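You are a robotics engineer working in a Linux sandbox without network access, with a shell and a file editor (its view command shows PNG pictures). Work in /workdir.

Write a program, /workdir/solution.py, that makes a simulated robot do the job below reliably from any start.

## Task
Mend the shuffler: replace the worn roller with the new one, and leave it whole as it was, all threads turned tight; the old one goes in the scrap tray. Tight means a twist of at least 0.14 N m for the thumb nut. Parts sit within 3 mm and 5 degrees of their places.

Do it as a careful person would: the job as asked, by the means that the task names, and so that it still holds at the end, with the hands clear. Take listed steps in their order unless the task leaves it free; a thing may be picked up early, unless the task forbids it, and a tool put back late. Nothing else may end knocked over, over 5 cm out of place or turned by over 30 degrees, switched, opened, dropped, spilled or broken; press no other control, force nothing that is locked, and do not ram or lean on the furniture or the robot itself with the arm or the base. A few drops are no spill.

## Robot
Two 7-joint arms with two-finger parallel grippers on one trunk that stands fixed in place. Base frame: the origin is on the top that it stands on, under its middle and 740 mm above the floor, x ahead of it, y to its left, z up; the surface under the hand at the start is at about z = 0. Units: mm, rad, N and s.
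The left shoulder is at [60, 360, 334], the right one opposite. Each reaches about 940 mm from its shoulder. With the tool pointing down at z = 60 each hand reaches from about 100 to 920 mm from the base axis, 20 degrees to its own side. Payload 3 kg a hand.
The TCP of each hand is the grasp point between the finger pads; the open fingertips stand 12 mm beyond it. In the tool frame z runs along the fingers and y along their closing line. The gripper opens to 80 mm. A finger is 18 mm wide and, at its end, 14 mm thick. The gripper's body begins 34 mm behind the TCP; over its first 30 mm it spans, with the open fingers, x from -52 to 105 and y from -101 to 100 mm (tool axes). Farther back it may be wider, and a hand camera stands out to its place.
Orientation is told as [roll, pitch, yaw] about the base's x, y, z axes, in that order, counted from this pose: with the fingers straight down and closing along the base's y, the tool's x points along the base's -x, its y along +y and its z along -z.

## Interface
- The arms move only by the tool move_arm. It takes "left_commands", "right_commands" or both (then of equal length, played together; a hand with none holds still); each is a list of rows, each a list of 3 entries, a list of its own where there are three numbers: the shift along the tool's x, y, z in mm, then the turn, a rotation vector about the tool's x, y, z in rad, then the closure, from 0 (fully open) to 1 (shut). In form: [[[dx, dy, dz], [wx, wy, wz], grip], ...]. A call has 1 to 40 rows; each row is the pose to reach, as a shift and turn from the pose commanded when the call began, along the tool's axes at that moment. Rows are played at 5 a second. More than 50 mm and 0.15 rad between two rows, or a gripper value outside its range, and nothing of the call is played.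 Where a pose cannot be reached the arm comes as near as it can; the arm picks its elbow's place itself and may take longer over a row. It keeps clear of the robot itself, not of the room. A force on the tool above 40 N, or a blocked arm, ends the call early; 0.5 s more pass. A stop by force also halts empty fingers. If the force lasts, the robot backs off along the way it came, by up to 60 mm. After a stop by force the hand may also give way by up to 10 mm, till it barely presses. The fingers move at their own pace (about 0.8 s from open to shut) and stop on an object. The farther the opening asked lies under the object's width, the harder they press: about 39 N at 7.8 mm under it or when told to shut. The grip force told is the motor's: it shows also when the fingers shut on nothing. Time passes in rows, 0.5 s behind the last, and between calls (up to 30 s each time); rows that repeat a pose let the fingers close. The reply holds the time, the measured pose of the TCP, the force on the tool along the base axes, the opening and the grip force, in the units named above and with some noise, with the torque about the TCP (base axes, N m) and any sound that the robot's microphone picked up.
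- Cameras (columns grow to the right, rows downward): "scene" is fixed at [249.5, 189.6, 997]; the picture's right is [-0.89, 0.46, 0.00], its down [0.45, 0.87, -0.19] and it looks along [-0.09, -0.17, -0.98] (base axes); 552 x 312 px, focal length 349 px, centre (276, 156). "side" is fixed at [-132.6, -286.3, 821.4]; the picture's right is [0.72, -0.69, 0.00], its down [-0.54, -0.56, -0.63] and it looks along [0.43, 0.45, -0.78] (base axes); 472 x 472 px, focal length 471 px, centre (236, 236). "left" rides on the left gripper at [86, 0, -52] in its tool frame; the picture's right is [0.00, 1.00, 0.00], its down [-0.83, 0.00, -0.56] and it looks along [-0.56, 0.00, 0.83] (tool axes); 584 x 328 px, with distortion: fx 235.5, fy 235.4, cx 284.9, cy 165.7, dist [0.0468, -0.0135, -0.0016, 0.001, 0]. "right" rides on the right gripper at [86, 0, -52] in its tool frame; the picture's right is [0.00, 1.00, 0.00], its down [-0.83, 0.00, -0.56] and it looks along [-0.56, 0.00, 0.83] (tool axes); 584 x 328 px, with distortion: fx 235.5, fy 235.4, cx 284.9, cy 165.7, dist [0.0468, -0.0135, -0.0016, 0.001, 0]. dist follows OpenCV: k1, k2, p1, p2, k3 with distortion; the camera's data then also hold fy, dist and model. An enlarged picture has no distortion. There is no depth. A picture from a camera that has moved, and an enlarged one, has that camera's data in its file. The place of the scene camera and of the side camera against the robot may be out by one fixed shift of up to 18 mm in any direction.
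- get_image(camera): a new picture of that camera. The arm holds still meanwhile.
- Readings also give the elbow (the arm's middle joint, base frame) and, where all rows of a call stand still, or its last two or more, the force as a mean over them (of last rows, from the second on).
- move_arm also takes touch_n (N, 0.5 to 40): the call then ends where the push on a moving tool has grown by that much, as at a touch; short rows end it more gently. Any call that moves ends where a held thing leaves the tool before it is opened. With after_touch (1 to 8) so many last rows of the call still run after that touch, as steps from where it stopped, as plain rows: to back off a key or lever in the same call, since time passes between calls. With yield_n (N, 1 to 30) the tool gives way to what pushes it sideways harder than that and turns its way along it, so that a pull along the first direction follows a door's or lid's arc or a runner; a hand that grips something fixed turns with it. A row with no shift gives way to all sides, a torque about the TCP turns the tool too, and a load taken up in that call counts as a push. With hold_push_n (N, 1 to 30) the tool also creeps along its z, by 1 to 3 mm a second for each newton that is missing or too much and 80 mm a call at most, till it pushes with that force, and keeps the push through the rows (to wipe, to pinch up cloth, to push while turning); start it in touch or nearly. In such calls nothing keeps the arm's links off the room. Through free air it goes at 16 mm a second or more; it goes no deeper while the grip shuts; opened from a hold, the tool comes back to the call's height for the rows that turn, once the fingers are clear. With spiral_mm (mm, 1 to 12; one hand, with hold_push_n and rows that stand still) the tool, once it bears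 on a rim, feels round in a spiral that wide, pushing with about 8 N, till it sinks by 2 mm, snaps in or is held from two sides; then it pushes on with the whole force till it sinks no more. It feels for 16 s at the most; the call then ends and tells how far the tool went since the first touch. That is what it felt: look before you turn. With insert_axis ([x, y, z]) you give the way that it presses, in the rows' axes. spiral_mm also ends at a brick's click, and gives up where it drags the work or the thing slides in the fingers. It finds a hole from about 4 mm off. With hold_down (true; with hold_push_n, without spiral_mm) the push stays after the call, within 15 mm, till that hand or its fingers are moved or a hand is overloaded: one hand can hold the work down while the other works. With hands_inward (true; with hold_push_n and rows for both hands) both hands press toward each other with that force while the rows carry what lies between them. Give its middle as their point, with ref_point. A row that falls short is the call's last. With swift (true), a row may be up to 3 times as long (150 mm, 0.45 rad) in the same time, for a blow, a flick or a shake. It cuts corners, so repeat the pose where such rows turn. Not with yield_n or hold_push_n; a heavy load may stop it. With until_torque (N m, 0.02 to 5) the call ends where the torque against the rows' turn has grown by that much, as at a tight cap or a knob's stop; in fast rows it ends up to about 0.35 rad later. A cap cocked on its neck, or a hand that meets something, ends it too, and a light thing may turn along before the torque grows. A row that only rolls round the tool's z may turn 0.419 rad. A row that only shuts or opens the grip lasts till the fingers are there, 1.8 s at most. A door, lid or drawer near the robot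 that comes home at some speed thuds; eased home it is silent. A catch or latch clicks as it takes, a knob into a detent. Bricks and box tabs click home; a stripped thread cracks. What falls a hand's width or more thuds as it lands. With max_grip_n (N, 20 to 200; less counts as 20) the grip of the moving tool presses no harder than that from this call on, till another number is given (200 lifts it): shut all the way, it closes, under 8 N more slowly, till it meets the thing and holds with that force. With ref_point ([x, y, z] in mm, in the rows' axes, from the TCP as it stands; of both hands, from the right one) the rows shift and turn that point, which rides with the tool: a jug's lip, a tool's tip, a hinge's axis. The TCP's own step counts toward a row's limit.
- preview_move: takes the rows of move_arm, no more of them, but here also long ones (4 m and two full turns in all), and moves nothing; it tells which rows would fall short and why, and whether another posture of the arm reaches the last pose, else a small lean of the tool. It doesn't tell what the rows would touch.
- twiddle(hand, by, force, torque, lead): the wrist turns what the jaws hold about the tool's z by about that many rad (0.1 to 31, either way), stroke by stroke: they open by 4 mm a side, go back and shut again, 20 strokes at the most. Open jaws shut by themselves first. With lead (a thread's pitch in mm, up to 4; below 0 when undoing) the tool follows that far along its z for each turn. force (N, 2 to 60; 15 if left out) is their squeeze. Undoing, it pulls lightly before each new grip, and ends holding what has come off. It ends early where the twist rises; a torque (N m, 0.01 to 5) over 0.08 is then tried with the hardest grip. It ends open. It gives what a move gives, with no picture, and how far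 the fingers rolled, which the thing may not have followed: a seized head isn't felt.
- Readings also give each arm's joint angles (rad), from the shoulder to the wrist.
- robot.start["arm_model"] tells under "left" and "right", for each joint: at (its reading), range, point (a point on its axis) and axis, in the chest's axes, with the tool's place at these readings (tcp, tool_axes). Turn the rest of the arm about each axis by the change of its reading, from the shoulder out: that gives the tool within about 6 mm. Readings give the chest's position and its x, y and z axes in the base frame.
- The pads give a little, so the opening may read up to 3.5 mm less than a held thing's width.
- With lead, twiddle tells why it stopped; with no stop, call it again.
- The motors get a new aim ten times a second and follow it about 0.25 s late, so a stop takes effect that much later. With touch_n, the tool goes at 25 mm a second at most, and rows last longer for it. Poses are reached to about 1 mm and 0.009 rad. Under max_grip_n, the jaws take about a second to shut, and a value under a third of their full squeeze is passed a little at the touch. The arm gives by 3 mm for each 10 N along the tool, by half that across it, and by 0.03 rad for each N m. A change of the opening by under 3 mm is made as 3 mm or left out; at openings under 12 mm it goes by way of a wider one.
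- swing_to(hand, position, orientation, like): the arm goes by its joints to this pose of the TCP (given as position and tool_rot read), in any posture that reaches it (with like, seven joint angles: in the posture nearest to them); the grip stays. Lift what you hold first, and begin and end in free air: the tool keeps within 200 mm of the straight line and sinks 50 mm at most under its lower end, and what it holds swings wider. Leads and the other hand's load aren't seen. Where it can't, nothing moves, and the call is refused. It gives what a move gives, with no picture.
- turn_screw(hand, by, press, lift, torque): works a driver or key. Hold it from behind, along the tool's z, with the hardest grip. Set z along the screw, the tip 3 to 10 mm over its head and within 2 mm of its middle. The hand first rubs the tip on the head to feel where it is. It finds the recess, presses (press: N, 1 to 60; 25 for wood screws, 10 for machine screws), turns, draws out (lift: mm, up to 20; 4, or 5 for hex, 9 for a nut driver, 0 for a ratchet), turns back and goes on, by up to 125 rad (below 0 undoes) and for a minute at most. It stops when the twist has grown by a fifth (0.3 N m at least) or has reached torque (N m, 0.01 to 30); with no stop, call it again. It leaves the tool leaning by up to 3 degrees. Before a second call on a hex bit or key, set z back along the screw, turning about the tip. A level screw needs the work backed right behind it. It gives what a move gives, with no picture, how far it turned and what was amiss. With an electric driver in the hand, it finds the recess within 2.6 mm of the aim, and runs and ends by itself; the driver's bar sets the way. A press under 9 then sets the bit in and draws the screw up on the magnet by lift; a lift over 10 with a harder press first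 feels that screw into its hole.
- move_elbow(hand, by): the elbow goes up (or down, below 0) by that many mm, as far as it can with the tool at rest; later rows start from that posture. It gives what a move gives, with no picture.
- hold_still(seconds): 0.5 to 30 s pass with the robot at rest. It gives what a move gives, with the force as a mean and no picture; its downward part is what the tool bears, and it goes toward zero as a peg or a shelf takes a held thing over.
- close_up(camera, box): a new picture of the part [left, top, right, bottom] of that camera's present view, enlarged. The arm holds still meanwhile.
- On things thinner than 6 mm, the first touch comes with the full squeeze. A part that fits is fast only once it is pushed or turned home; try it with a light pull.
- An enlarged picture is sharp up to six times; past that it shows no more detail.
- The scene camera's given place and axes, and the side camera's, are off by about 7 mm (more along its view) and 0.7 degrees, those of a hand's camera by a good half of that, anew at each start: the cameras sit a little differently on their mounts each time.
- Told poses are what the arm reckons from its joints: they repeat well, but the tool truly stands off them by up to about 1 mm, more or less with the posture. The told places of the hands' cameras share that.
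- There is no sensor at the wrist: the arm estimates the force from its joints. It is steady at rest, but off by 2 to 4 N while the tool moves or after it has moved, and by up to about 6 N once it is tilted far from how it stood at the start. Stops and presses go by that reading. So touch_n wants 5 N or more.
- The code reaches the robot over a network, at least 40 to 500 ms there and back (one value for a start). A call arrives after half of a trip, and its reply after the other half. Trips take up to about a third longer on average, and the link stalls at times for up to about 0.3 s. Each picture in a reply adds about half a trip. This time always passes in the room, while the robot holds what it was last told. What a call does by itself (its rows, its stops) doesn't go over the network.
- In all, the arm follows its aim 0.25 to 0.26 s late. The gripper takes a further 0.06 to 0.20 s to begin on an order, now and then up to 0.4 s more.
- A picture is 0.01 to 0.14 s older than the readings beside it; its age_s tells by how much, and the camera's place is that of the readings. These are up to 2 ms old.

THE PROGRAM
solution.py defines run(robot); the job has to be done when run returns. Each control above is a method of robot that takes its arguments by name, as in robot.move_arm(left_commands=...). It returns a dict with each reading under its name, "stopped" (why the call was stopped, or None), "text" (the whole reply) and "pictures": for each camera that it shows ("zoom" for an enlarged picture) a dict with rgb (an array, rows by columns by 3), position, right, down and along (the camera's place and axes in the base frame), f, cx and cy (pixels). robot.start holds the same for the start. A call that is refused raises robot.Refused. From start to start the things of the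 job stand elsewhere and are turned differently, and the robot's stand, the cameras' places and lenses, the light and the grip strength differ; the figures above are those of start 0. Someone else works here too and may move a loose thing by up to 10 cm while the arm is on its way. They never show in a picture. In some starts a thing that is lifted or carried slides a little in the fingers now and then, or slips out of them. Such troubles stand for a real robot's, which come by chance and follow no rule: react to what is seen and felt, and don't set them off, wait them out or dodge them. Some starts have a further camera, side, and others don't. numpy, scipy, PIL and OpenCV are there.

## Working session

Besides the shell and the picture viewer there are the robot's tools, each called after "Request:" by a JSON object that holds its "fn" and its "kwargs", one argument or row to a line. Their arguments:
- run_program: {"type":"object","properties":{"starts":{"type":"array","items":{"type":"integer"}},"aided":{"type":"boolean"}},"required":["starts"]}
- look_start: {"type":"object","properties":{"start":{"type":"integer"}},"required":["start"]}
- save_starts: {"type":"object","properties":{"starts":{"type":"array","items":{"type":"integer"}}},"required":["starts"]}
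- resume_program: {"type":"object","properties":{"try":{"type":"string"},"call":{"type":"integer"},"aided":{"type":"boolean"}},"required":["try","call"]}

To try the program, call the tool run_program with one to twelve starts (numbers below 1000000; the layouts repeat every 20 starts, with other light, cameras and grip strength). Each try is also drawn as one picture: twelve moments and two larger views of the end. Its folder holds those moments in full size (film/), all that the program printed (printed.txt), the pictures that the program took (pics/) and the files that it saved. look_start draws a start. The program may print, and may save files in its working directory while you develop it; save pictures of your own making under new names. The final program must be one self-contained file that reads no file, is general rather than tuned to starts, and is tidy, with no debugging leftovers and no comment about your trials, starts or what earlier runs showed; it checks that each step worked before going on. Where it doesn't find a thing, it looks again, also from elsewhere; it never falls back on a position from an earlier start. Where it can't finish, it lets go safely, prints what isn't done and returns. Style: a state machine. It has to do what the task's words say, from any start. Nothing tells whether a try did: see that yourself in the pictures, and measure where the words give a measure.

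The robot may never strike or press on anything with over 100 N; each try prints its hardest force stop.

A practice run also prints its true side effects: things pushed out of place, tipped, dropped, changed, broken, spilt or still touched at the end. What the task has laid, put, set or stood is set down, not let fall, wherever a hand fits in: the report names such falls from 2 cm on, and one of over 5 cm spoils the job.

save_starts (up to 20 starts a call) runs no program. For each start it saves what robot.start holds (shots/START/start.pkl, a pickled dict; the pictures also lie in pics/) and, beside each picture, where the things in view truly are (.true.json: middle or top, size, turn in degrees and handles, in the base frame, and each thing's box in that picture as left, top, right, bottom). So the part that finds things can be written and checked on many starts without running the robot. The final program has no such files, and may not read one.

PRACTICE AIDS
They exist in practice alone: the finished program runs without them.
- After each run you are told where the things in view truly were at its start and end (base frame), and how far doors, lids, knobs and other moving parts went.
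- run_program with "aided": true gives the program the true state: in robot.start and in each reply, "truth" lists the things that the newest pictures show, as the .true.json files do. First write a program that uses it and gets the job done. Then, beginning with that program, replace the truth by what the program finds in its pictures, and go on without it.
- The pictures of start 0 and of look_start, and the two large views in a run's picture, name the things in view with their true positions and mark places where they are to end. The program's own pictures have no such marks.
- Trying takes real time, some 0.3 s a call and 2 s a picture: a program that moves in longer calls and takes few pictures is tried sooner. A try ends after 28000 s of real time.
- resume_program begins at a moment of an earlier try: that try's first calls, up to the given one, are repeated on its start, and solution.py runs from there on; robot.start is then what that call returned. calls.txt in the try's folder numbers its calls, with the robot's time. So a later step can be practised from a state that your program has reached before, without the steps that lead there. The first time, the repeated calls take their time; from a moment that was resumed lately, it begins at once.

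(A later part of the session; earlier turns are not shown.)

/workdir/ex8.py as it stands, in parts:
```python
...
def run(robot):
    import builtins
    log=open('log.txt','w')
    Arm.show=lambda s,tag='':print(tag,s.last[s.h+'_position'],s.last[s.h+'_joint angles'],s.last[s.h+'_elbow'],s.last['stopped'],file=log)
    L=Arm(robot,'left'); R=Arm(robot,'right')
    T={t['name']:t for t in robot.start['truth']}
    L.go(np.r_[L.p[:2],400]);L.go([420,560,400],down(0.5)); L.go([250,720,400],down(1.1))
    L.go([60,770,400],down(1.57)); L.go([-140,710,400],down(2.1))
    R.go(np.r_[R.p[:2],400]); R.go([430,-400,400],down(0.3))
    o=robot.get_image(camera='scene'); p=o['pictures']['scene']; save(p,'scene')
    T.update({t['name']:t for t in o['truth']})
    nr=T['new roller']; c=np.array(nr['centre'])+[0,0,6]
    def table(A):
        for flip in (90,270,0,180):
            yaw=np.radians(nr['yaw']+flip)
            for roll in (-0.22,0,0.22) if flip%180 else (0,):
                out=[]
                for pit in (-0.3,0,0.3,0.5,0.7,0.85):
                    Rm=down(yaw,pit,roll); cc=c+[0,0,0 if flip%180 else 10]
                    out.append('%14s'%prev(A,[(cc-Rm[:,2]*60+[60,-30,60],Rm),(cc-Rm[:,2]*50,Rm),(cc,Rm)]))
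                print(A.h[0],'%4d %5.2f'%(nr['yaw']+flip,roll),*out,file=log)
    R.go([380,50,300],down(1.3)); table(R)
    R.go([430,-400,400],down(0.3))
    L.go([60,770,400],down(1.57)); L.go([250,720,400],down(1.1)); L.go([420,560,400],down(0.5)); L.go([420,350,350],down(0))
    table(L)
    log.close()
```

View /workdir/v/a.png

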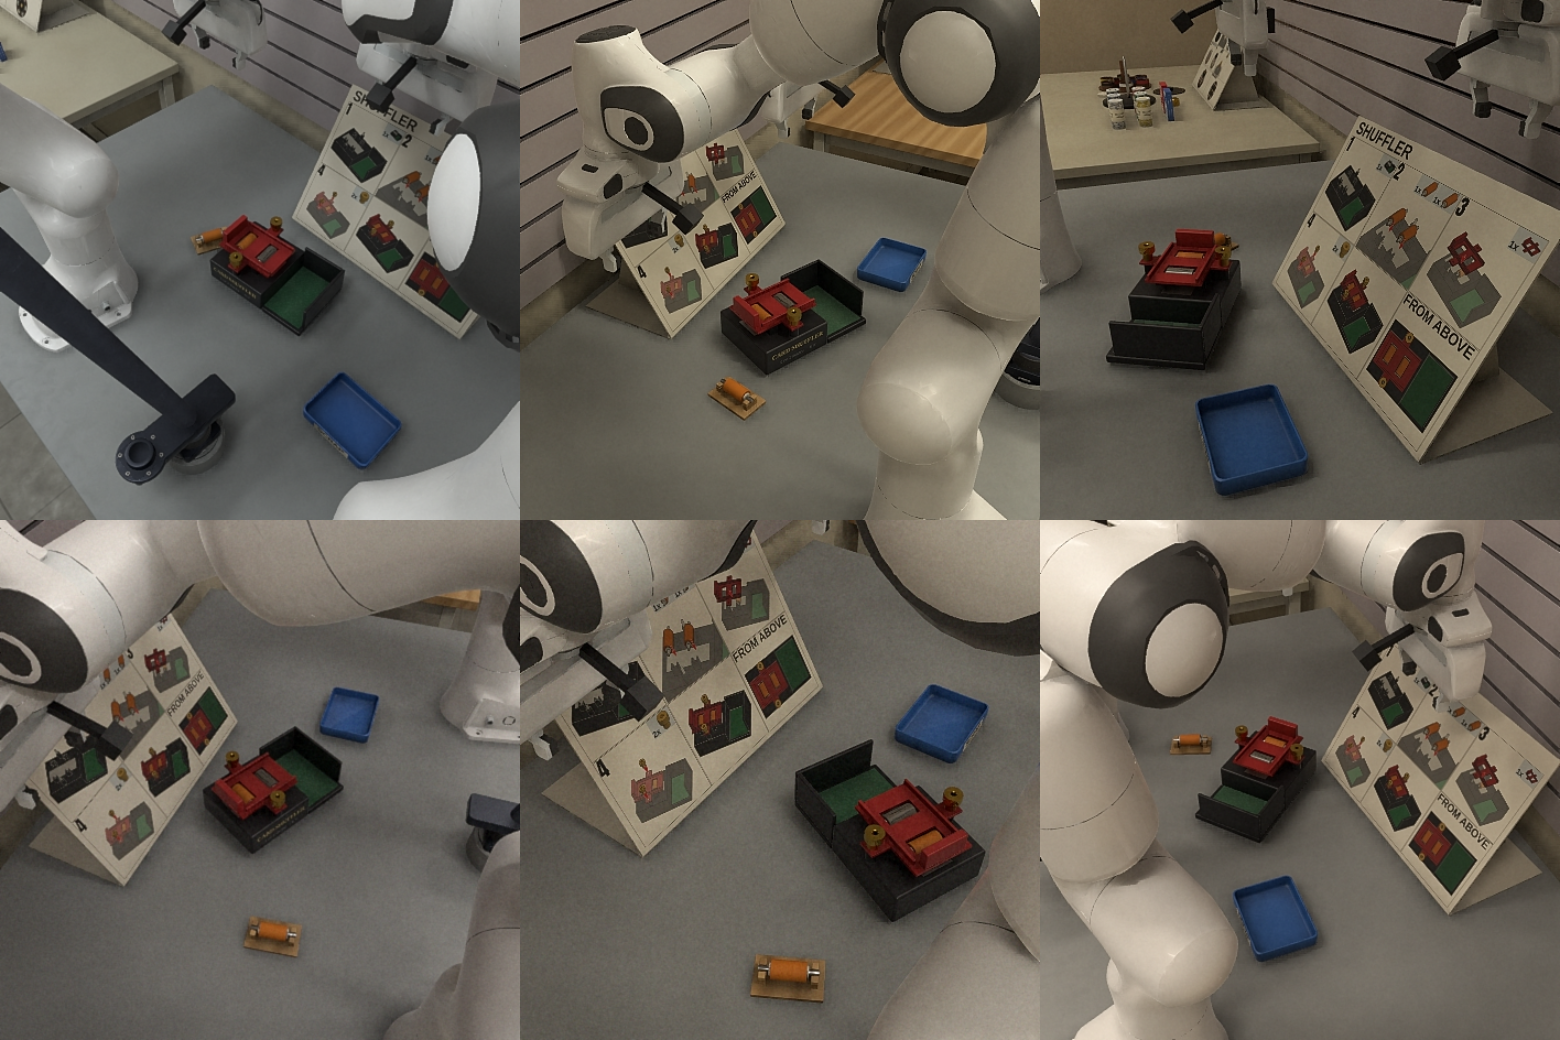

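```bash
cd /workdir && cat > src/a_model.py <<'EOF'
"""Mend the card shuffler: swap its worn roller for the new one.

The right arm does the work. Every part is found by colour and then measured by fitting the
edges of a simple solid model to pictures of the hand camera. Units: mm, rad, N.
"""
import itertools
import re

import cv2
import numpy as np
from scipy.spatial.transform import Rotation

X, Y, Z = np.eye(3)


# ---------------------------------------------------------------- poses (4 x 4 matrices)

def pose(place=(0, 0, 0), turn=(0, 0, 0)):
    T = np.eye(4)
    T[:3, :3] = Rotation.from_rotvec(np.array(turn, float)).as_matrix()
    T[:3, 3] = place
    return T


def upright(x, y, z=0.0, yaw=0.0):
    return pose((x, y, z), yaw * Z)


def inverse(T):
    inv = np.eye(4)
    inv[:3, :3] = T[:3, :3].T
    inv[:3, 3] = -T[:3, :3].T @ T[:3, 3]
    return inv


def apply(T, points):
    return np.asarray(points, float) @ T[:3, :3].T + T[:3, 3]


def shifted(T, by):
    return pose(by) @ T


def twist_of(T):
    return np.r_[T[:3, 3], Rotation.from_matrix(T[:3, :3]).as_rotvec()]


def yaw_of(T):
    return np.arctan2(T[1, 0], T[0, 0])


def wrap(angle):
    return (angle + np.pi) % (2 * np.pi) - np.pi


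def length(v):
    return np.linalg.norm(v, axis=-1)


def unit(v):
    return v / np.maximum(length(v), 1e-9)[..., None]


# ---------------------------------------------------------------- solids

class Box:
    """A box along its part's axes, or along those of a frame within the part."""

    def __init__(self, colour, x, y, z, frame=np.eye(4)):
        span = np.sort(np.array([x, y, z], float))
        self.colour = colour
        self.half = (span[:, 1] - span[:, 0]) / 2
        self.frame = frame @ pose(span.mean(axis=1))

    def slab(self, eye, rays, axis):
        along = np.where(np.abs(rays[:, axis]) < 1e-9, 1e-9, rays[:, axis])
        middle, half = -eye[axis] / along, self.half[axis] / np.abs(along)
        return middle - half, middle + half

    def hit(self, eye, rays):
        near, far = zip(*(self.slab(eye, rays, axis) for axis in range(3)))
        near, far = np.max(near, axis=0), np.min(far, axis=0)
        return np.where((near <= far) & (near > 0), near, np.inf)

    def distance(self, points):
        out = np.abs(points) - self.half
        return length(np.maximum(out, 0)) + np.minimum(out.max(axis=-1), 0)

    def lines(self, eye):
        for axis, sign in itertools.product(range(3), itertools.product((-1, 1), repeat=2)):
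            corner = self.half * np.insert(sign, axis, 0)
            yield corner, np.eye(3)[axis], self.half[axis]

    def outline(self, eye, step):
        """Points on the edges, and the edges' directions there."""
        points, tangents = [], []
        for middle, along, half in self.lines(eye):
            count = int(2 * half / step) + 1
            points.append(middle + np.outer((np.arange(count) + 0.5) / count * 2 - 1, along * half))
            tangents.append(np.tile(along, (count, 1)))
        return np.vstack(points), np.vstack(tangents)


class Cylinder(Box):
    """A cylinder along z, or along the z of a frame within the part."""

    def __init__(self, colour, radius, z, frame=np.eye(4)):
        super().__init__(colour, (-radius, radius), (-radius, radius), z, frame)
        self.radius = radius

    def hit(self, eye, rays):
        square = np.maximum((rays[:, :2] ** 2).sum(axis=1), 1e-12)
        middle = -(rays[:, :2] @ eye[:2]) / square
        inside = middle ** 2 - (eye[:2] @ eye[:2] - self.radius ** 2) / square
        half = np.sqrt(np.maximum(inside, 0))
        near, far = self.slab(eye, rays, 2)
        near, far = np.maximum(near, middle - half), np.minimum(far, middle + half)
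        return np.where((inside > 0) & (near <= far) & (near > 0), near, np.inf)

    def distance(self, points):
        out = np.stack([length(points[..., :2]) - self.radius, np.abs(points[..., 2]) - self.half[2]], -1)
        return length(np.maximum(out, 0)) + np.minimum(out.max(axis=-1), 0)

    def lines(self, eye):
        spread = np.arccos(self.radius / max(length(eye[:2]), self.radius))
        for angle in np.arctan2(eye[1], eye[0]) + np.array([-spread, spread]):
            yield self.radius * np.array([np.cos(angle), np.sin(angle), 0]), Z, self.half[2]

    def outline(self, eye, step):
        points, tangents = super().outline(eye, step)
        angles = np.linspace(0, 2 * np.pi, max(8, int(2 * np.pi * self.radius / step)), endpoint=False)
        ring = np.c_[np.cos(angles), np.sin(angles), 0 * angles]
        rims = [self.radius * ring + end * self.half[2] * Z for end in (-1, 1)]
        return np.vstack([points] + rims), np.vstack([tangents] + 2 * [np.cross(Z, ring)])


def cast(parts, eye, rays):
    """For rays from the eye: the depth of the first hit among (solids, pose) parts, and the solid hit."""
    depth, hits = np.full(len(rays), np.inf), np.full(len(rays), None)
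    for solids, T in parts:
        for solid in solids:
            inv = inverse(T @ solid.frame)
            reach = solid.hit(apply(inv, eye), rays @ inv[:3, :3].T)
            hits[reach < depth] = solid
            depth = np.minimum(depth, reach)
    return depth, hits


def colours_of(hits):
    return np.array([solid.colour if solid else "table" for solid in hits])


# ---------------------------------------------------------------- the parts

SIDES = (-1, 1)
STUD_Y, STUD_TOP, SEAT_Z, EAR = 58.0, 91.0, 75.0, 4.0
SLOT_X, SLOT_Z, REST_Z = 25.0, 69.0, 19.0
ROLLER_RADIUS, AXLE_HALF = 11.0, 34.0
NUT_HEIGHT, NUT_RADIUS = 24.0, 10.5
WALL_X, WALL_TOP = -54.0, 30.0
ALONG_Y = pose(turn=np.pi / 2 * X)

# The shuffler's origin is on the table, midway between the studs; its x points to the card bin.
SHUFFLER = [
    Box("black", (-64, 64), (-68, 68), (0, 55)),
    Box("steel", (-54, 54), (-21, 21), (54, 55.1)),
    Box("plain", (64, 156), (-68, 68), (0, 7)),
    Box("green", (64, 148), (-62, 60), (7, 8)),
    Box("plain", (148, 154), (-66, 66), (7, 58)),
    Box("plain", (64, 148), (60, 66), (7, 58)),
] + [solid for side in SIDES for solid in (
    Cylinder("black", 7, (55, SEAT_Z), pose(side * STUD_Y * Y)),
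    Cylinder("steel", 3, (SEAT_Z, STUD_TOP - 0.4), pose(side * STUD_Y * Y)),
    Box("black", (SLOT_X - 8, SLOT_X + 8), (side * 24, side * 37), (55, 74)),
    Box("black", (-SLOT_X - 8, -SLOT_X + 8), (side * 24, side * 37), (55, 74)))]

FEEDER = [
    Box("red", (-60, -36), (-22, 22), (0, EAR)),
    Box("red", (-14, 14), (-22, 22), (0, EAR)),
    Box("red", (36, 60), (-22, 22), (0, EAR)),
    Box("red", (WALL_X - 6, WALL_X + 6), (-29, 29), (EAR, WALL_TOP)),
] + [solid for side in SIDES for solid in (
    Box("red", (-60, 60), (side * 22, side * 41), (0, EAR)),
    Box("red", (-12, 12), (side * 41, side * 68), (0, EAR)),
    Box("red", (-52, 60), (side * 33, side * 36), (EAR, 12)))]

NUT = [Cylinder("brass", NUT_RADIUS, (12, NUT_HEIGHT)), Cylinder("brass", 6.5, (0, 12))]


def roller(colour):
    return [Cylinder(colour, ROLLER_RADIUS, (-20, 20), ALONG_Y),
            Cylinder("steel", 7, (-22, 22), ALONG_Y),
            Cylinder("steel", 3, (-AXLE_HALF, AXLE_HALF), ALONG_Y)]


REST = [Box("wood", (-25, 25), (-40, 40), (0, 5))] + [
    Box("wood", (side * 4, side * 11), (end * 25, end * 33), (5, 21)) for side in SIDES for end in SIDES]

TRAY = [Box("blue", (-62, 62), (-47, 47), (0, 4))] + [solid for side in SIDES for solid in (
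    Box("blue", (-62, 62), (side * 47, side * 50), (0, 25)),
    Box("blue", (side * 62, side * 65), (-47, 47), (0, 25)))]

LEAFLET = [Box("cream", (-210, 210), (0, 3), (0, 305), pose(-96 * Y, -0.52 * X)),
           Box("plain", (-205, 205), (-60, 96), (0, 50))]


def fingers(width):
    """The two fingers at this opening, in the tool frame."""
    return [solid for side in SIDES for solid in (
        Box("plain", (-9, 9), (side * width / 2, side * (width / 2 + 14)), (-8, 12)),
        Box("plain", (-11, 11), (side * (width / 2 + 3), side * (width / 2 + 26)), (-34, -8)))]


HAND = [Box("plain", (-28, 28), (-102, 102), (-100, -34)),
        Box("plain", (-54, 0), (-40, 40), (-100, -42)),
        Box("plain", (28, 112), (-20, 20), (-100, -36)),
        Cylinder("plain", 55, (-170, -100)),
        Cylinder("plain", 90, (-270, -170))]
EOF
cat > src/b_vision.py <<'EOF'


# ---------------------------------------------------------------- pictures

# hue (degrees): middle, full half-width, outer half-width; saturation: none below, full from
TINTS = {"red": (358, 10, 18, 0.22, 0.42), "orange": (27, 7, 12, 0.58, 0.72), "brass": (44, 8, 14, 0.28, 0.45),
         "wood": (33, 8, 14, 0.22, 0.35), "blue": (215, 20, 35, 0.25, 0.45), "green": (140, 25, 45, 0.22, 0.42),
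         "cream": (45, 20, 35, 0.06, 0.11)}
PALE = {"wood": (0.62, 0.74), "cream": (0.28, 0.36)}


def ramp(value, low, high):
    return np.clip((value - low) / (high - low), 0, 1)


def white_balance(rgb):
    """Gains that make the greyish bulk of a picture neutral."""
    pixels = cv2.blur(rgb.astype(np.float32), (5, 5))[::3, ::3].reshape(-1, 3)
    pixels = pixels[(pixels.min(axis=1) > 25) & (pixels.max(axis=1) < 245)]
    shares = pixels / pixels.mean(axis=1, keepdims=True)
    grey = np.ones(3)
    for band in (0.2, 0.1, 0.05, 0.03):
        near = np.abs(shares - grey).max(axis=1) < band
        if near.any():
            grey = np.median(shares[near], axis=0)
    return 1 / grey


class Picture:
    """An undistorted picture with its camera; mount is the correction of the camera's told pose."""

    def __init__(self, raw, gains, mount=np.eye(4)):
        self.told = np.eye(4)
        axes = np.array([raw["right"], raw["down"], raw["along"]], float).T
        self.told[:3, :3] = Rotation.from_matrix(axes).as_matrix()
        self.told[:3, 3] = raw["position"]
        self.camera = self.told @ mount
        self.f, self.centre = raw["f"], np.array([raw["cx"], raw["cy"]]) - 0.5
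        self.rgb = cv2.GaussianBlur((raw["rgb"] * gains / 255).astype(np.float32), (0, 0), 0.8)
        self.size = np.array(self.rgb.shape[1::-1])
        self.hsv = cv2.cvtColor(self.rgb, cv2.COLOR_RGB2HSV)
        self.tints = {}

    @property
    def eye(self):
        return self.camera[:3, 3]

    def tint(self, colour):
        """How much each pixel has this colour, from 0 to 1."""
        if colour not in self.tints:
            hue, saturation, value = np.moveaxis(self.hsv, 2, 0)
            middle, full, outer, low, high = TINTS[colour]
            share = ramp(np.abs((hue - middle + 180) % 360 - 180), outer, full) * ramp(saturation, low, high)
            if colour in PALE:
                share *= 1 - ramp(saturation, *PALE[colour])
            self.tints[colour] = (share * ramp(value, 0.04, 0.08)).astype(np.float32)
        return self.tints[colour]

    def project(self, points):
        seen = apply(inverse(self.camera), points)
        depth = np.maximum(seen[..., 2], 1e-3)
        return self.centre + self.f * seen[..., :2] / depth[..., None], depth

    def sights(self, pixels):
        """Rays in the camera's axes, of depth 1."""
        return np.c_[(pixels - self.centre) / self.f, np.ones(len(pixels))]

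    def rays(self, pixels):
        return self.sights(pixels) @ self.camera[:3, :3].T

    def on_level(self, pixels, z):
        rays = self.rays(pixels)
        return self.eye + rays * ((z - self.eye[2]) / np.minimum(rays[:, 2], -1e-3))[:, None]

    def shows(self, pixels, margin=0):
        return np.all((pixels >= margin) & (pixels <= self.size - 1 - margin), axis=-1)


def sample(image, pixels):
    pixels = pixels.astype(np.float32)
    return cv2.remap(image, pixels[..., 0], pixels[..., 1], cv2.INTER_LINEAR, borderMode=cv2.BORDER_REPLICATE)


# ---------------------------------------------------------------- measuring a part by its edges

SIDE_PX = 3.0


def expected_edges(picture, solids, T, others, step):
    """Where the part should show a change of colour: points, pixels, outward normals and both colours."""
    points, tangents, owners = [], [], []
    for solid in solids:
        if solid.colour != "plain":
            frame = T @ solid.frame
            on, along = solid.outline(apply(inverse(frame), picture.eye), step)
            points.append(apply(frame, on))
            tangents.append(along @ frame[:3, :3].T)
            owners += [solid] * len(on)
    points, tangents, owners = np.vstack(points), np.vstack(tangents), np.array(owners)
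    pixels, depth = picture.project(points)
    run = picture.project(points + 0.1 * tangents)[0] - pixels
    keep = picture.shows(pixels, 2 * SIDE_PX) & (depth > 20) & (length(run) * depth / picture.f > 0.03)
    points, pixels, depth, owners = points[keep], pixels[keep], depth[keep], owners[keep]
    normals = unit(run[keep] @ np.array([[0, 1], [-1, 0]]))
    offsets = np.array([-1.5 * SIDE_PX, -0.3, 0.3, 1.5 * SIDE_PX])
    rays = picture.rays((pixels + offsets[:, None, None] * normals).reshape(-1, 2))
    reach, hits = cast([(solids, T)] + list(others), picture.eye, rays)
    reach, colours, hits = reach.reshape(4, -1), colours_of(hits).reshape(4, -1), hits.reshape(4, -1)
    flip = hits[2] == owners
    reach, colours, hits = (np.where(flip, rows[::-1], rows) for rows in (reach, colours, hits))
    normals[flip] *= -1
    keep = ((hits[1] == owners) & (colours[0] == colours[1]) & (colours[2] != colours[1])
            & (colours[3] != colours[1]) & (reach[2] > depth - 1.5))
    tinted = np.isin(colours[1], list(TINTS))
    keep &= tinted | ((colours[2] == colours[3]) & (
        ((colours[1] == "black") & np.isin(colours[2], ("table", "green")))
        | ((colours[1] == "steel") & np.isin(colours[2], ("black", "red", "blue")))))
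    return points[keep], pixels[keep], normals[keep], colours[1][keep], colours[2][keep]


def edge_marks(picture, solids, T, others, reach, step):
    """Seek each expected edge within reach (mm). A mark is a point of the part, the normal of the plane
    through the camera and the edge found (camera axes), and a weight that is 0 where none was found."""
    points, pixels, normals, inner, outer = expected_edges(picture, solids, T, others, step)
    if not len(points):
        return np.zeros((0, 3)), np.zeros((0, 3)), np.zeros(0)
    span = np.maximum(reach * picture.f / picture.project(points)[1], 2.0)
    side = int(2 * SIDE_PX)
    offsets = np.arange(-int(2 * span.max()) - side, int(2 * span.max()) + side + 1) / 2
    probes = pixels[:, None] + offsets[None, :, None] * normals[:, None]
    rgb = sample(picture.rgb, probes)
    light = rgb.mean(axis=2) + 0.04
    change = length(np.gradient(rgb, axis=1))
    likeness = np.zeros((len(points), len(offsets) - 2 * side))
    for colour, beyond in set(zip(inner, outer)):
        rows = (inner == colour) & (outer == beyond)
        if colour in TINTS:
            level = sample(picture.tint(colour), probes[rows])
        elif beyond in TINTS:
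            level = -sample(picture.tint(beyond), probes[rows])
        else:
            level = np.log(light[rows]) * (2.5 if colour == "steel" else -2.5)
        likeness[rows] = np.clip(level[:, :-2 * side] - level[:, 2 * side:], 0, 1)
    offsets, change = offsets[side:-side], change[:, side:-side]
    peaks = (change >= np.roll(change, 1, axis=1)) & (change >= np.roll(change, -1, axis=1))
    score = peaks * likeness * np.sqrt(change) * (1 - 0.4 * np.abs(offsets) / span[:, None])
    score[np.abs(offsets) > span[:, None]] = 0
    best = score[:, 1:-1].argmax(axis=1) + 1
    rows = np.arange(len(best))
    before, at, after = (change[rows, best + k] for k in (-1, 0, 1))
    fine = np.clip(0.25 * (before - after) / np.minimum(before - 2 * at + after, -1e-9), -0.25, 0.25)
    found = pixels + (offsets[best] + fine)[:, None] * normals
    planes = unit(np.cross(picture.sights(found), np.c_[-normals[:, 1], normals[:, 0], 0 * fine]))
    weights = (score[rows, best] > 0) * ramp(likeness[rows, best], 0.2, 0.6)
    return apply(inverse(T), points), planes, weights


FLAT = np.array([20, 20, 0.01, 1e-4, 1e-4, 0.5])
MOUNT_SPREAD = np.array([4, 4, 4, 0.01, 0.01, 0.01])


def fit(pictures, solids, guess, spread=FLAT, others=(), reaches=(6, 4, 2, 1, 1), mount=None):
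    """Refine a part's pose; spread tells how far it may stray along and about each of its axes.
    With a mount given, the camera's mount is refined too. Gives the pose, the share of the expected
    edges that were found in place, and the mount."""
    T, share = guess, 0.0
    step = np.clip(sum(solid.half.sum() for solid in solids) / 150, 1.0, 2.5)
    firmness = 1 / np.r_[spread, MOUNT_SPREAD if mount is not None else np.full(6, 1e-6)] ** 2
    for reach in reaches:
        marks = [edge_marks(picture, solids, T, others, reach, step) for picture in pictures]
        weights = np.concatenate([mark[2] for mark in marks])
        if weights.sum() < 10:
            return T, 0.0, mount
        for _ in range(4):
            misses, slopes = [], []
            for picture, (points, planes, _) in zip(pictures, marks):
                view = inverse(picture.camera) @ T
                seen, normals = apply(view, points), planes @ view[:3, :3]
                misses.append((seen * planes).sum(axis=1))
                slopes.append(np.c_[normals, np.cross(points, normals), -planes, -np.cross(seen, planes)])
            misses, slopes = np.concatenate(misses), np.vstack(slopes)
            trust = weights / (1 + (misses / (0.3 * reach)) ** 2) ** 2
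            trust *= min(1, 60 * len(pictures) / trust.sum()) / 0.3 ** 2
            strayed = np.r_[twist_of(inverse(guess) @ T), np.zeros(6) if mount is None else twist_of(mount)]
            move = -np.linalg.solve(slopes.T @ (slopes * trust[:, None]) + np.diag(firmness),
                                    slopes.T @ (trust * misses) + firmness * strayed)
            T = T @ pose(move[:3], move[3:6])
            if mount is not None:
                mount = mount @ pose(move[6:9], move[9:])
                for picture in pictures:
                    picture.camera = picture.told @ mount
        share = np.mean((weights > 0.3) & (np.abs(misses) < 0.7 * reach))
    return T, share, mount
EOF
cat > tl.py <<'EOF'
import pickle,glob,sys,json
exec(open('/workdir/src/a_model.py').read()+open('/workdir/src/b_vision.py').read())
np.set_printoptions(precision=2,suppress=True,linewidth=200)
def ld(f): return pickle.load(open(f,'rb'))
def und(raw):
    if 'dist' not in raw: return raw
    K=np.array([[raw['f'],0,raw['cx']-.5],[0,raw['fy'],raw['cy']-.5],[0,0,1]]);K2=K.copy();K2[1,1]=K[0,0]
    r=dict(raw); r['rgb']=cv2.undistort(raw['rgb'],K,raw['dist'],None,K2); return r
def overlay(pic,parts,others=(),sc=2,reach=1.5):
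    im=cv2.resize((np.clip(pic.rgb,0,1)**.7*255).astype('u1')[...,::-1],None,fx=sc,fy=sc,interpolation=cv2.INTER_CUBIC).copy()
    for k,(solids,T) in enumerate(parts):
        oth=list(others)+parts[:k]+parts[k+1:]
        P,N,w=edge_marks(pic,solids,T,oth,reach,1.5)
        if not len(P): continue
        m=(apply(inverse(pic.camera)@T,P)*N).sum(1)
        u=pic.project(apply(T,P))[0]
        for a,ww,mm in zip(u,w,m):
            c=(255,0,255) if ww<.3 else (0,255,0) if abs(mm)<.3 else (0,255,255) if abs(mm)<.7 else (255,128,0)
            cv2.circle(im,tuple(int(x) for x in np.round(((a+.5)*sc-.5)*8)),8,c,-1,cv2.LINE_AA,3)
    return im
def grid(ims,nc,out='/workdir/v/a.png'):
    H=max(i.shape[0] for i in ims);W=max(i.shape[1] for i in ims); nr=-(-len(ims)//nc)
    M=np.zeros((nr*H,nc*W,3),np.uint8)
    for k,i in enumerate(ims): M[k//nc*H:k//nc*H+i.shape[0],k%nc*W:k%nc*W+i.shape[1]]=i
    cv2.imwrite(out,M)
def show(T): return np.r_[T[:3,3],np.degrees(Rotation.from_matrix(T[:3,:3]).as_euler('xyz'))]
def truths(s):
    th={}
    for f in sorted(glob.glob(f'/workdir/shots/{s%20}/pics/*.true.json')):
        for t in json.load(open(f))['things']:
            th[t['name']]=t
    return th
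def tpose(t,z=0): 
    c=t.get('centre',t.get('top')); return upright(c[0],c[1],z,np.radians(t['yaw']))
EOF
cat > t1.py <<'EOF'
from tl import *
import time
raws=[ld(f'runs/004_start0/d{k}.pkl') for k in range(9)]
g=white_balance(ld('shots/0/start.pkl')['pictures']['right']['rgb']); print(g)
pics=[Picture(r,g) for r in raws]
def placed(solids,T):
    import copy
    out=[]
    for s in solids:
        s=copy.copy(s); s.frame=T@s.frame; out.append(s)
    return out
whole=SHUFFLER+placed(FEEDER,pose(75*Z))+placed(NUT,pose((0,58,79)))+placed(NUT,pose((0,-58,79)))+placed(roller('orange'),pose((-25,0,69)))+placed(roller('plain'),pose((25,0,69)))
t=time.time()
T,sh,m=fit(pics,whole,upright(308,178,0,np.radians(-84)),mount=np.eye(4),reaches=(8,6,4,2,1,1))
print(show(T),sh,show(m),time.time()-t)
grid([overlay(p,[(whole,T)],sc=1.5) for p in pics[:6]],2)
EOF
python3 t1.py
```

```text
[0.93 1.01 1.07]
[308.38 178.2   -0.    -0.    -0.   -84.34] 0.5089189770040834 [ 2.37 -2.58  9.14 -0.66 -1.73  0.27] 1.4401283264160156
```

View /workdir/v/a.png

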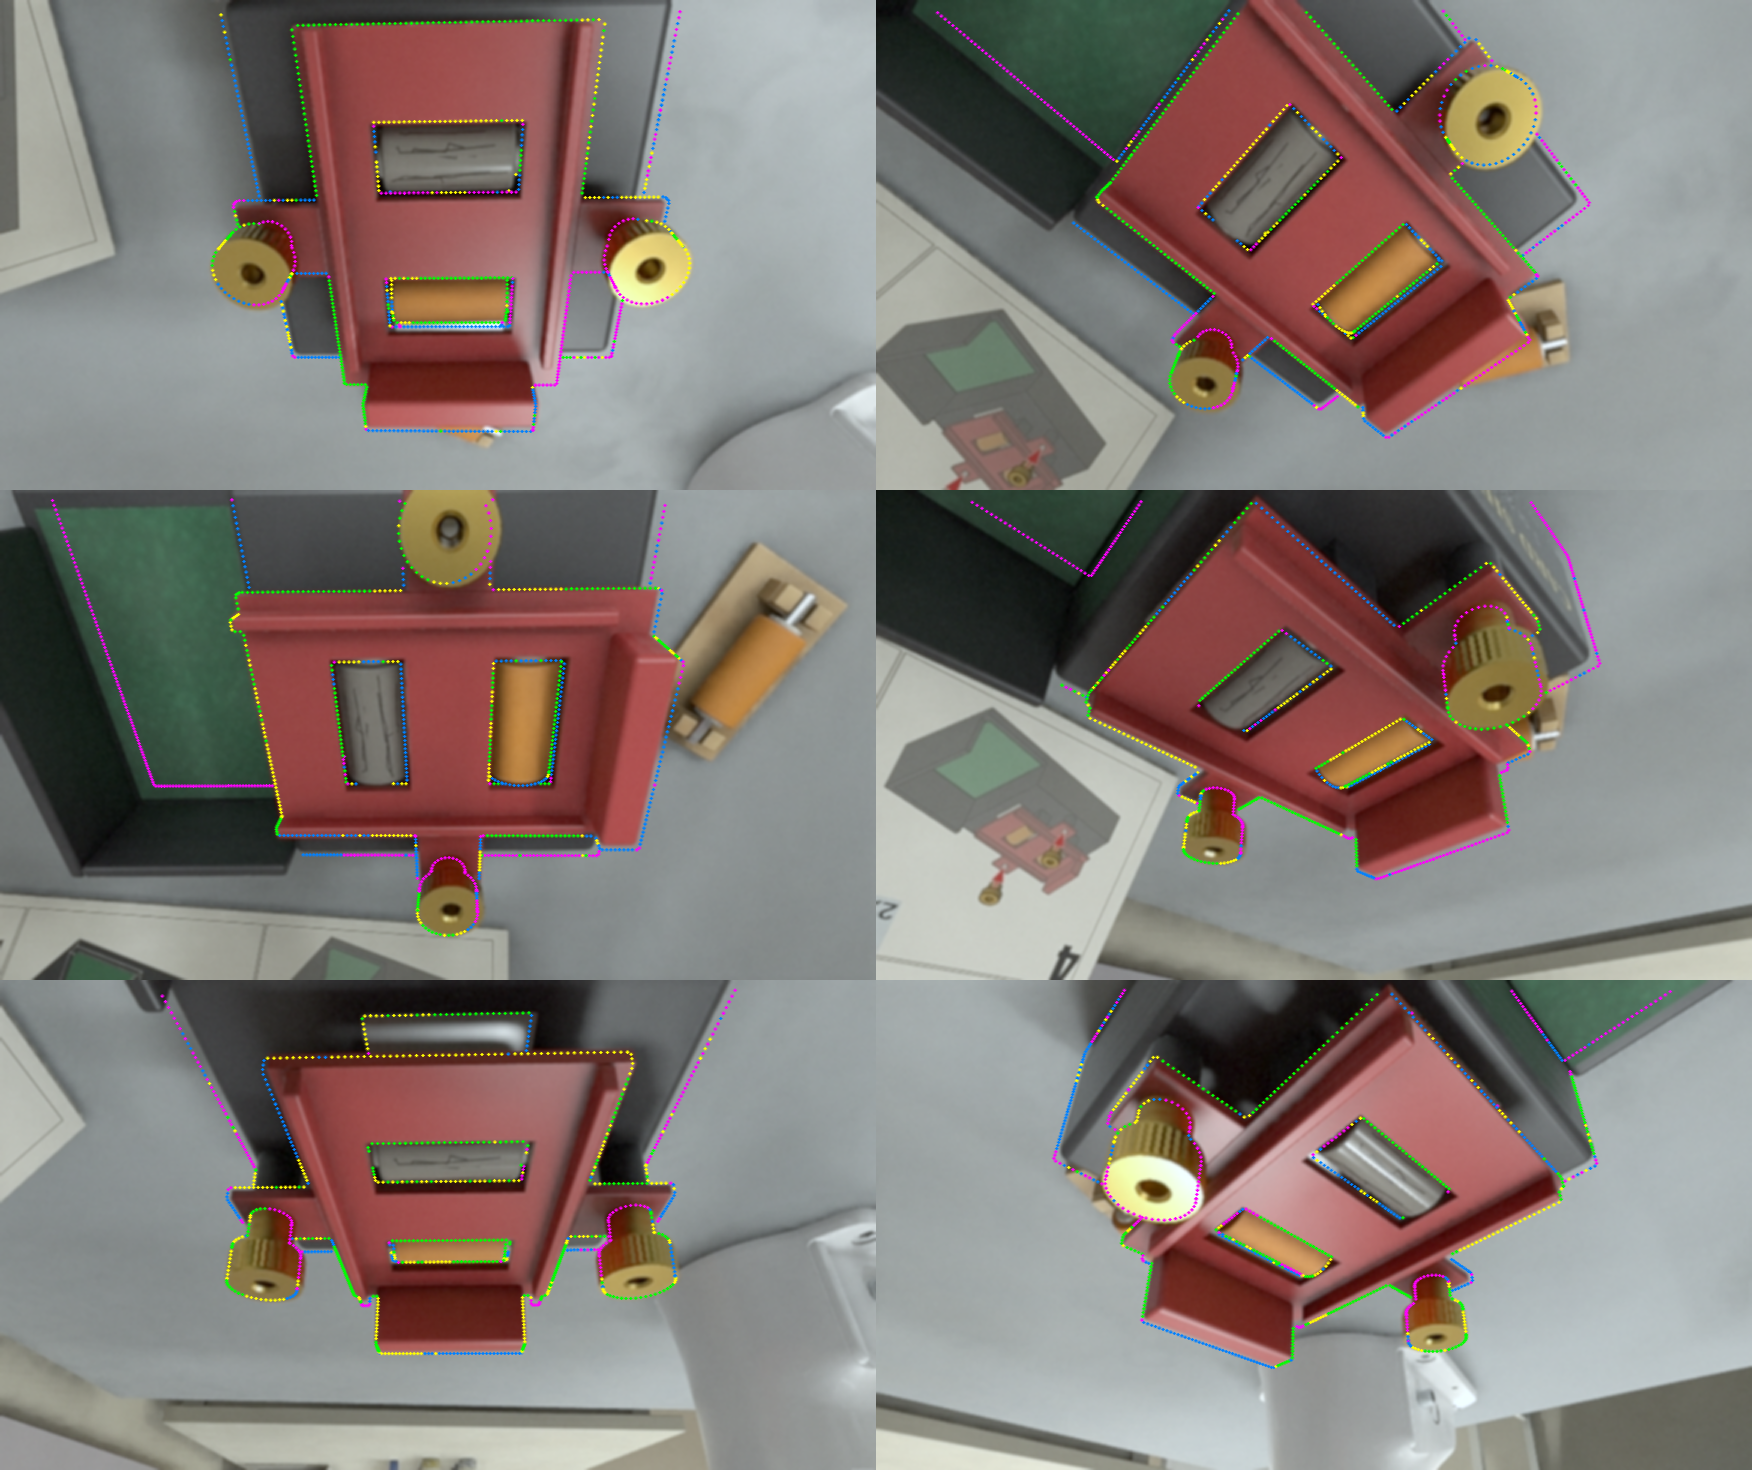

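```bash
cd /workdir && python3 - <<'EOF'
import re
s=open('src/a_model.py').read()
s=s.replace('''    def __init__(self, colour, x, y, z, frame=np.eye(4)):
        span = np.sort(np.array([x, y, z], float))
        self.colour = colour
''','''    def __init__(self, colour, x, y, z, frame=np.eye(4), fillet=0.0):
        span = np.sort(np.array([x, y, z], float))
        self.colour, self.fillet = colour, fillet
''')
s=s.replace('''    def lines(self, eye):
        for axis, sign''','''    def inset(self, normals):
        """How far the rounded edges fall short of sharp ones in these directions."""
        return self.fillet * (np.abs(normals).sum(axis=1) - 1)

    def lines(self, eye):
        for axis, sign''')
s=s.replace('''    def __init__(self, colour, radius, z, frame=np.eye(4)):
        super().__init__(colour, (-radius, radius), (-radius, radius), z, frame)''','''    def __init__(self, colour, radius, z, frame=np.eye(4), fillet=0.0):
        super().__init__(colour, (-radius, radius), (-radius, radius), z, frame, fillet)''')
s=s.replace('''    def lines(self, eye):
        spread =''','''    def inset(self, normals):
        return self.fillet * (length(normals[:, :2]) + np.abs(normals[:, 2]) - 1)

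    def lines(self, eye):
        spread =''')
open('src/a_model.py','w').write(s)
s=open('src/b_vision.py').read()
s=s.replace('''    return points[keep], pixels[keep], normals[keep], colours[1][keep], colours[2][keep]
''','''    points, normals, owners = points[keep], normals[keep], owners[keep]
    outward = picture.planes(pixels[keep], normals) @ picture.camera[:3, :3].T
    for solid in solids:
        own = owners == solid
        points[own] -= outward[own] * solid.inset(outward[own] @ (T @ solid.frame)[:3, :3])[:, None]
    return points, normals, colours[1][keep], colours[2][keep]
''')
s=s.replace("change of colour: points, pixels, outward normals and both colours","change of colour: points, outward normals (pixels) and both colours")
s=s.replace('''    points, pixels, normals, inner, outer = expected_edges''','''    points, normals, inner, outer = expected_edges''')
s=s.replace('''    span = np.maximum(reach * picture.f / picture.project(points)[1], 2.0)
''','''    pixels, depth = picture.project(points)
    span = np.maximum(reach * picture.f / depth, 2.0)
''')
s=s.replace('''    found = pixels + (offsets[best] + fine)[:, None] * normals
    planes = unit(np.cross(picture.sights(found), np.c_[-normals[:, 1], normals[:, 0], 0 * fine]))
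''','''    planes = picture.planes(pixels + (offsets[best] + fine)[:, None] * normals, normals)
''')
s=s.replace('''    def on_level(''','''    def planes(self, pixels, normals):
        """Normals (camera axes) of the planes through the camera and edges with these pixel normals."""
        return unit(np.c_[normals, -(self.sights(pixels)[:, :2] * normals).sum(axis=1)])

    def on_level(''')
a=s.index('def white_balance'); b=s.index('class Picture')
s=s[:a]+s[b:]
s=s.replace('''def sample(image''','''def white_balance(picture):
    """Gains that make the grey table neutral."""
    spots = np.array([(x, y, 0) for x in range(130, 420, 6) for y in range(-300, 400, 6)])
    pixels = picture.project(spots)[0]
    rgb = sample(picture.rgb, pixels[picture.shows(pixels)][None])[0] + 1e-3
    shares = rgb / rgb.mean(axis=1, keepdims=True)
    grey = np.median(shares, axis=0)
    for band in (0.1, 0.05, 0.03):
        near = np.abs(shares - grey).max(axis=1) < band
        if near.any():
            grey = np.median(shares[near], axis=0)
    return 1 / grey


def sample(image''')
open('src/b_vision.py','w').write(s)
EOF
cat >> tl.py <<'EOF'
import copy
def placed(solids,T):
    out=[]
    for s in solids:
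        s=copy.copy(s); s.frame=T@s.frame; out.append(s)
    return out
def geomfit(build,par,sets,rounds,fixed=(),sig=3.0,verbose=True):
    """build(par)->dict name->solids. sets: list of dict(key=mountkey, groups=[dict(pics,model,T,spread)])"""
    names=[k for k in par if k not in fixed]; par0=dict(par)
    keys=sorted({g['key'] for g in sets}); mounts=geomfit.mounts
    for k in keys: mounts.setdefault(k,np.eye(4))
    n=len(names)+6*len(keys)+6*len(sets)
    for g in sets: g.setdefault('T0',g['T'])
    for reach in rounds:
        models=build(par); alts=[build({**par,k:par[k]+.01}) for k in names]
        A=[];b=[];W=[];cnt=0
        for gi,g in enumerate(sets):
            sol=models[g['model']]; T=g['T']; hit=[]
            for pic in g['pics']:
                pic.camera=pic.told@mounts[g['key']]
                P,N,w=edge_marks(pic,sol,T,g.get('others',()),reach,g.get('step',2.))
                if not len(P): continue
                view=inverse(pic.camera)@T; seen=apply(view,P); No=N@view[:3,:3]; miss=(seen*N).sum(1)
                J=np.zeros((len(P),n),'f4')
                d=np.array([np.abs(s.distance(apply(inverse(s.frame),P))+0.)+ (1e3 if s.colour=='plain' else 0) - s.inset(No@s.frame[:3,:3])*.7 + 3*np.abs(((apply(inverse(s.frame),P)*(No@s.frame[:3,:3])).sum(1)-supp(s,No)))  for s in sol]); own=d.argmin(0)
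                for j,alt in enumerate(alts):
                    for si,(s,s2) in enumerate(zip(sol,alt[g['model']])):
                        m=own==si
                        if m.any() and (s.fillet!=s2.fillet or np.abs(s.half-s2.half).max()>0 or np.abs(s.frame-s2.frame).max()>0):
                            loc=apply(inverse(s.frame),P[m])/s.half
                            J[m,j]=(((apply(s2.frame,loc*s2.half)-P[m])*No[m]).sum(1)-s2.inset(No[m]@s.frame[:3,:3])+s.inset(No[m]@s.frame[:3,:3]))/.01
                o=len(names)+6*keys.index(g['key']); J[:,o:o+6]=np.c_[-N,-np.cross(seen,N)]
                o=len(names)+6*len(keys)+6*gi; J[:,o:o+6]=np.c_[No,np.cross(P,No)]
                A.append(J);b.append(miss);W.append(w); hit.append((w>.3)&(np.abs(miss)<.5))
            g['share']=np.mean(np.concatenate(hit))
        A=np.vstack(A).astype(float);b=np.concatenate(b);W=np.concatenate(W)
        firm=1/np.r_[[sig]*len(names),np.tile([2.5,2.5,2.5,.005,.005,.005],len(keys)),np.concatenate([g['spread'] for g in sets])]**2
        st=np.r_[[par[k]-par0[k] for k in names],np.concatenate([twist_of(mounts[k]) for k in keys]),np.concatenate([twist_of(inverse(g['T0'])@g['T']) for g in sets])]
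        x=np.zeros(n)
        for it in range(4):
            r=b+A@x; t=W/(1+(r/(.35*reach))**2)**2*.1/.3**2
            H=A.T@(A*t[:,None])+np.diag(firm); x=-np.linalg.solve(H,A.T@(t*b)+firm*st)
        for j,k in enumerate(names): par[k]+=x[j]
        for j,k in enumerate(keys): o=len(names)+6*j; mounts[k]=mounts[k]@pose(x[o:o+3],x[o+3:o+6])
        for j,g in enumerate(sets): o=len(names)+6*len(keys)+6*j; g['T']=g['T']@pose(x[o:o+3],x[o+3:o+6])
        r=b+A@x
        if verbose: print('reach',reach,'med',np.median(np.abs(r[W>.3])).round(3),'share',np.mean((W>.3)&(np.abs(r)<.5)).round(3))
    sd=np.sqrt(np.diag(np.linalg.inv(H)))
    print(' '.join(f'{k}={par[k]:.2f}({sd[j]:.2f})' for j,k in enumerate(names)))
    for g in sets:
        for pic in g['pics']: pic.camera=pic.told@mounts[g['key']]
geomfit.mounts={}
def supp(s,No):
    n=No@s.frame[:3,:3]
    if isinstance(s,Cylinder): return s.radius*length(n[:,:2])+s.half[2]*np.abs(n[:,2])-s.inset(n)
    return np.abs(n)@s.half-s.inset(n)
EOF
cat > t2.py <<'EOF'
from tl import *
def build(p):
    class P: pass
    q=P(); q.__dict__.update(p)
    sh=[Box("black",(q.dx0,q.dx1),(-q.dy,q.dy),(0,q.dz),fillet=q.dr),
        Box("steel",(q.px0,q.px1),(-q.py,q.py),(q.dz-1,q.dz+.1)),
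        Box("plain",(q.dx1,156),(-68,68),(0,q.gz-1)),
        Box("green",(q.dx1,q.gx),(q.gy0,q.gy1),(q.gz-1,q.gz)),
        Box("plain",(q.gx,q.gx+4),(-66,66),(7,58)),Box("plain",(q.dx1,q.gx),(q.gy1,q.gy1+4),(7,58))]
    for side in SIDES:
        sh+=[Cylinder("black",q.postr,(q.dz,q.seat),pose(side*q.sy*Y),fillet=.7),Cylinder("steel",q.studr,(q.seat,q.studz),pose(side*q.sy*Y),fillet=1),
             Box("plain",(25-8,25+8),(side*24,side*37),(55,74)),Box("plain",(-25-8,-25+8),(side*24,side*37),(55,74))]
    e=q.e
    fe=[Box("red",(q.fx0,-q.w1),(-q.wy,q.wy),(0,e)),Box("red",(-q.w0,q.w0),(-q.wy,q.wy),(0,e)),Box("red",(q.w1,q.fx1),(-q.wy,q.wy),(0,e)),
        Box("red",(q.bx0,q.bx1),(-q.by,q.by),(e-2,q.bz),fillet=q.br)]
    for side in SIDES:
        fe+=[Box("red",(q.fx0,q.fx1),(side*q.wy,side*q.fy),(0,e)),Box("red",(-q.ex,q.ex),(side*q.fy,side*q.ey),(0,e)),Box("red",(-52,q.fx1),(side*33,side*q.ry),(e-2,q.rz),fillet=.7)]
    nut=[Cylinder("brass",q.nr,(q.nh,q.nz)),Cylinder("brass",q.nn,(0,q.nh))]
    ro=lambda c:[Cylinder(c,q.rr,(-q.rl,q.rl),ALONG_Y,fillet=q.rf),Cylinder("plain",7,(-22,22),ALONG_Y),Cylinder("plain",3,(-34,34),ALONG_Y)]
    feed=placed(ro('orange'),pose((-q.slot,0,q.slz))); worn=placed(ro('plain'),pose((q.slot,0,q.slz)))
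    fe=placed(fe,pose(q.seat*Z)); nuts=placed(nut,pose((0,q.sy,q.seat+e)))+placed(nut,pose((0,-q.sy,q.seat+e)))
    return dict(whole=sh+feed+worn+fe+nuts,nonut=sh+feed+worn+fe,open=sh+feed+worn,empty=sh+feed)
par=dict(dx0=-64,dx1=64,dy=67,dz=55,dr=3,px0=-54,px1=54,py=21,gz=7,gx=152,gy0=-62,gy1=64,postr=7,seat=75,sy=58,studr=3,studz=91,e=4,fx0=-60,fx1=60,w0=14,w1=36,wy=22,bx0=-60,bx1=-48,by=29,bz=105-75,br=1.5,fy=41,ex=12,ey=68,ry=36,rz=12,nr=10.5,nh=12,nz=24,nn=6.5,rr=11,rl=20,rf=1,slot=25,slz=69)
par={k:float(v) for k,v in par.items()}
sets=[]
for s in (3,4,7,8,9,10,14,15,16,18):
    d=f'runs/010_start{s}/'
    g=white_balance(Picture(und(ld(d+'s1.pkl')),1))
    sets.append(dict(key=s,pics=[Picture(ld(d+f'd{k}.pkl'),g) for k in range(4)],model='whole',T=tpose(truths(s)['card feeder']),spread=FLAT))
g0=white_balance(Picture(und(ld('runs/007_start0/f4.pkl')),1)); print(g0)
for d,n,m,T in [('004_start0/d',9,'whole',(308,178,-84)),('006_start0/e',6,'nonut',(306.4,177.2,-83.2)),('007_start0/g',6,'open',(306.4,177.2,-83.2)),('009_start0/i',6,'empty',(306.4,177.2,-83.2))]:
    sets.append(dict(key=0,pics=[Picture(ld(f'runs/{d}{k}.pkl'),g0) for k in range(n)],model=m,T=upright(T[0],T[1],0,np.radians(T[2])),spread=FLAT))
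geomfit(build,par,sets,(8,6,4,3,2,2,1.5,1.5,1,1),fixed=('seat',),sig=2)
for g in sets: print(g['key'],g['model'],show(g['T']),show(g['T0'])[[0,1,5]],round(g['share'],2),show(geomfit.mounts[g['key']]))
M=build(par)
grid([overlay(sets[a]['pics'][b],[(M[sets[a]['model']],sets[a]['T'])],sc=1.5) for a,b in [(1,0),(5,2),(10,3),(11,1),(12,2),(13,4)]],2)
pickle.dump((par,geomfit.mounts,g0),open('v/geom.pkl','wb'))
EOF
time python3 t2.py
```

```text
[0.98 0.99 1.04]
reach 8 med 0.225 share 0.685
reach 6 med 0.161 share 0.816
reach 4 med 0.154 share 0.819
reach 3 med 0.149 share 0.828
reach 2 med 0.142 share 0.827
reach 2 med 0.141 share 0.828
reach 1.5 med 0.135 share 0.831
reach 1.5 med 0.135 share 0.832
reach 1 med 0.129 share 0.833
reach 1 med 0.129 share 0.833
dx0=-62.66(0.11) dx1=66.64(0.12) dy=67.58(0.11) dz=54.70(0.10) dr=4.31(0.20) px0=-53.10(0.16) px1=54.89(0.13) py=22.06(0.06) gz=16.12(0.18) gx=148.72(0.25) gy0=-59.83(0.11) gy1=60.10(0.13) postr=7.18(0.09) sy=57.91(0.10) studr=3.05(0.08) studz=89.93(0.40) e=3.36(0.08) fx0=-58.84(0.12) fx1=60.96(0.10) w0=13.54(0.03) w1=36.31(0.07) wy=22.72(0.05) bx0=-58.87(0.13) bx1=-47.35(0.21) by=29.81(0.09) bz=29.05(0.16) br=1.88(0.32) fy=40.98(0.07) ex=11.93(0.03) ey=67.65(0.13) ry=36.91(0.11) rz=11.12(0.15) nr=11.53(0.03) nh=23.72(0.10) nz=23.73(0.10) nn=3.49(0.29) rr=10.95(0.04) rl=19.82(0.08) rf=0.56(0.24) slot=24.55(0.06) slz=68.32(0.10)
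3 whole [ 264.46  127.35    0.     -0.      0.   -140.93] [ 264.  126. -141.] 0.86 [ 1.92 -4.17  0.18 -0.15  0.28  0.13]
4 whole [ 313.54  184.65   -0.     -0.      0.   -112.68] [ 313.  183. -113.] 0.84 [ 1.91  3.52 -1.76 -0.08 -0.13 -0.14]
7 whole [274.49 148.71  -0.    -0.     0.   -68.32] [275. 147. -68.] 0.86 [ 2.01 -1.05 -6.28 -0.2   0.17  0.1 ]
8 whole [163.51  98.72  -0.    -0.     0.   -80.18] [164.  97. -80.] 0.85 [-0.85  4.08 -2.71  0.03 -0.08 -0.05]
9 whole [ 412.86   44.13    0.     -0.      0.   -121.5 ] [ 412.   44. -121.] 0.84 [-4.02 -4.22  2.25  0.01 -0.31 -0.18]
10 whole [228.27  91.83  -0.    -0.     0.   -71.8 ] [228.  91. -72.] 0.86 [ 4.15  2.12  1.03 -0.08  0.06 -0.01]
14 whole [ 365.86  176.68    0.      0.     -0.   -109.5 ] [ 365.  176. -109.] 0.74 [ 3.56  0.83  2.27 -0.12  0.19  0.09]
15 whole [313.94 119.51  -0.    -0.    -0.   -73.63] [314. 119. -73.] 0.81 [-2.17  3.89 -0.1  -0.37 -0.22 -0.11]
16 whole [ 422.3   211.35    0.     -0.     -0.   -116.9 ] [ 423.  211. -117.] 0.86 [ 5.44 -5.62  6.81  0.05 -0.13 -0.17]
18 whole [ 330.34  206.8    -0.     -0.     -0.   -118.3 ] [ 330.  207. -118.] 0.83 [-0.92  0.87 -5.62 -0.03 -0.34 -0.18]
0 whole [308.2  178.8   -0.    -0.     0.   -83.62] [308. 178. -84.] 0.78 [-1.92 -1.3   9.22 -0.17 -0.41  0.28]
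0 nonut [306.57 177.72   0.     0.    -0.   -82.93] [306.4 177.2 -83.2] 0.85 [-1.92 -1.3   9.22 -0.17 -0.41  0.28]
0 open [306.55 177.83  -0.     0.    -0.   -82.92] [306.4 177.2 -83.2] 0.86 [-1.92 -1.3   9.22 -0.17 -0.41  0.28]
0 empty [306.68 177.27  -0.     0.    -0.   -82.89] [306.4 177.2 -83.2] 0.91 [-1.92 -1.3   9.22 -0.17 -0.41  0.28]
real	0m28.861s
user	0m30.780s
sys	0m1.548s
```

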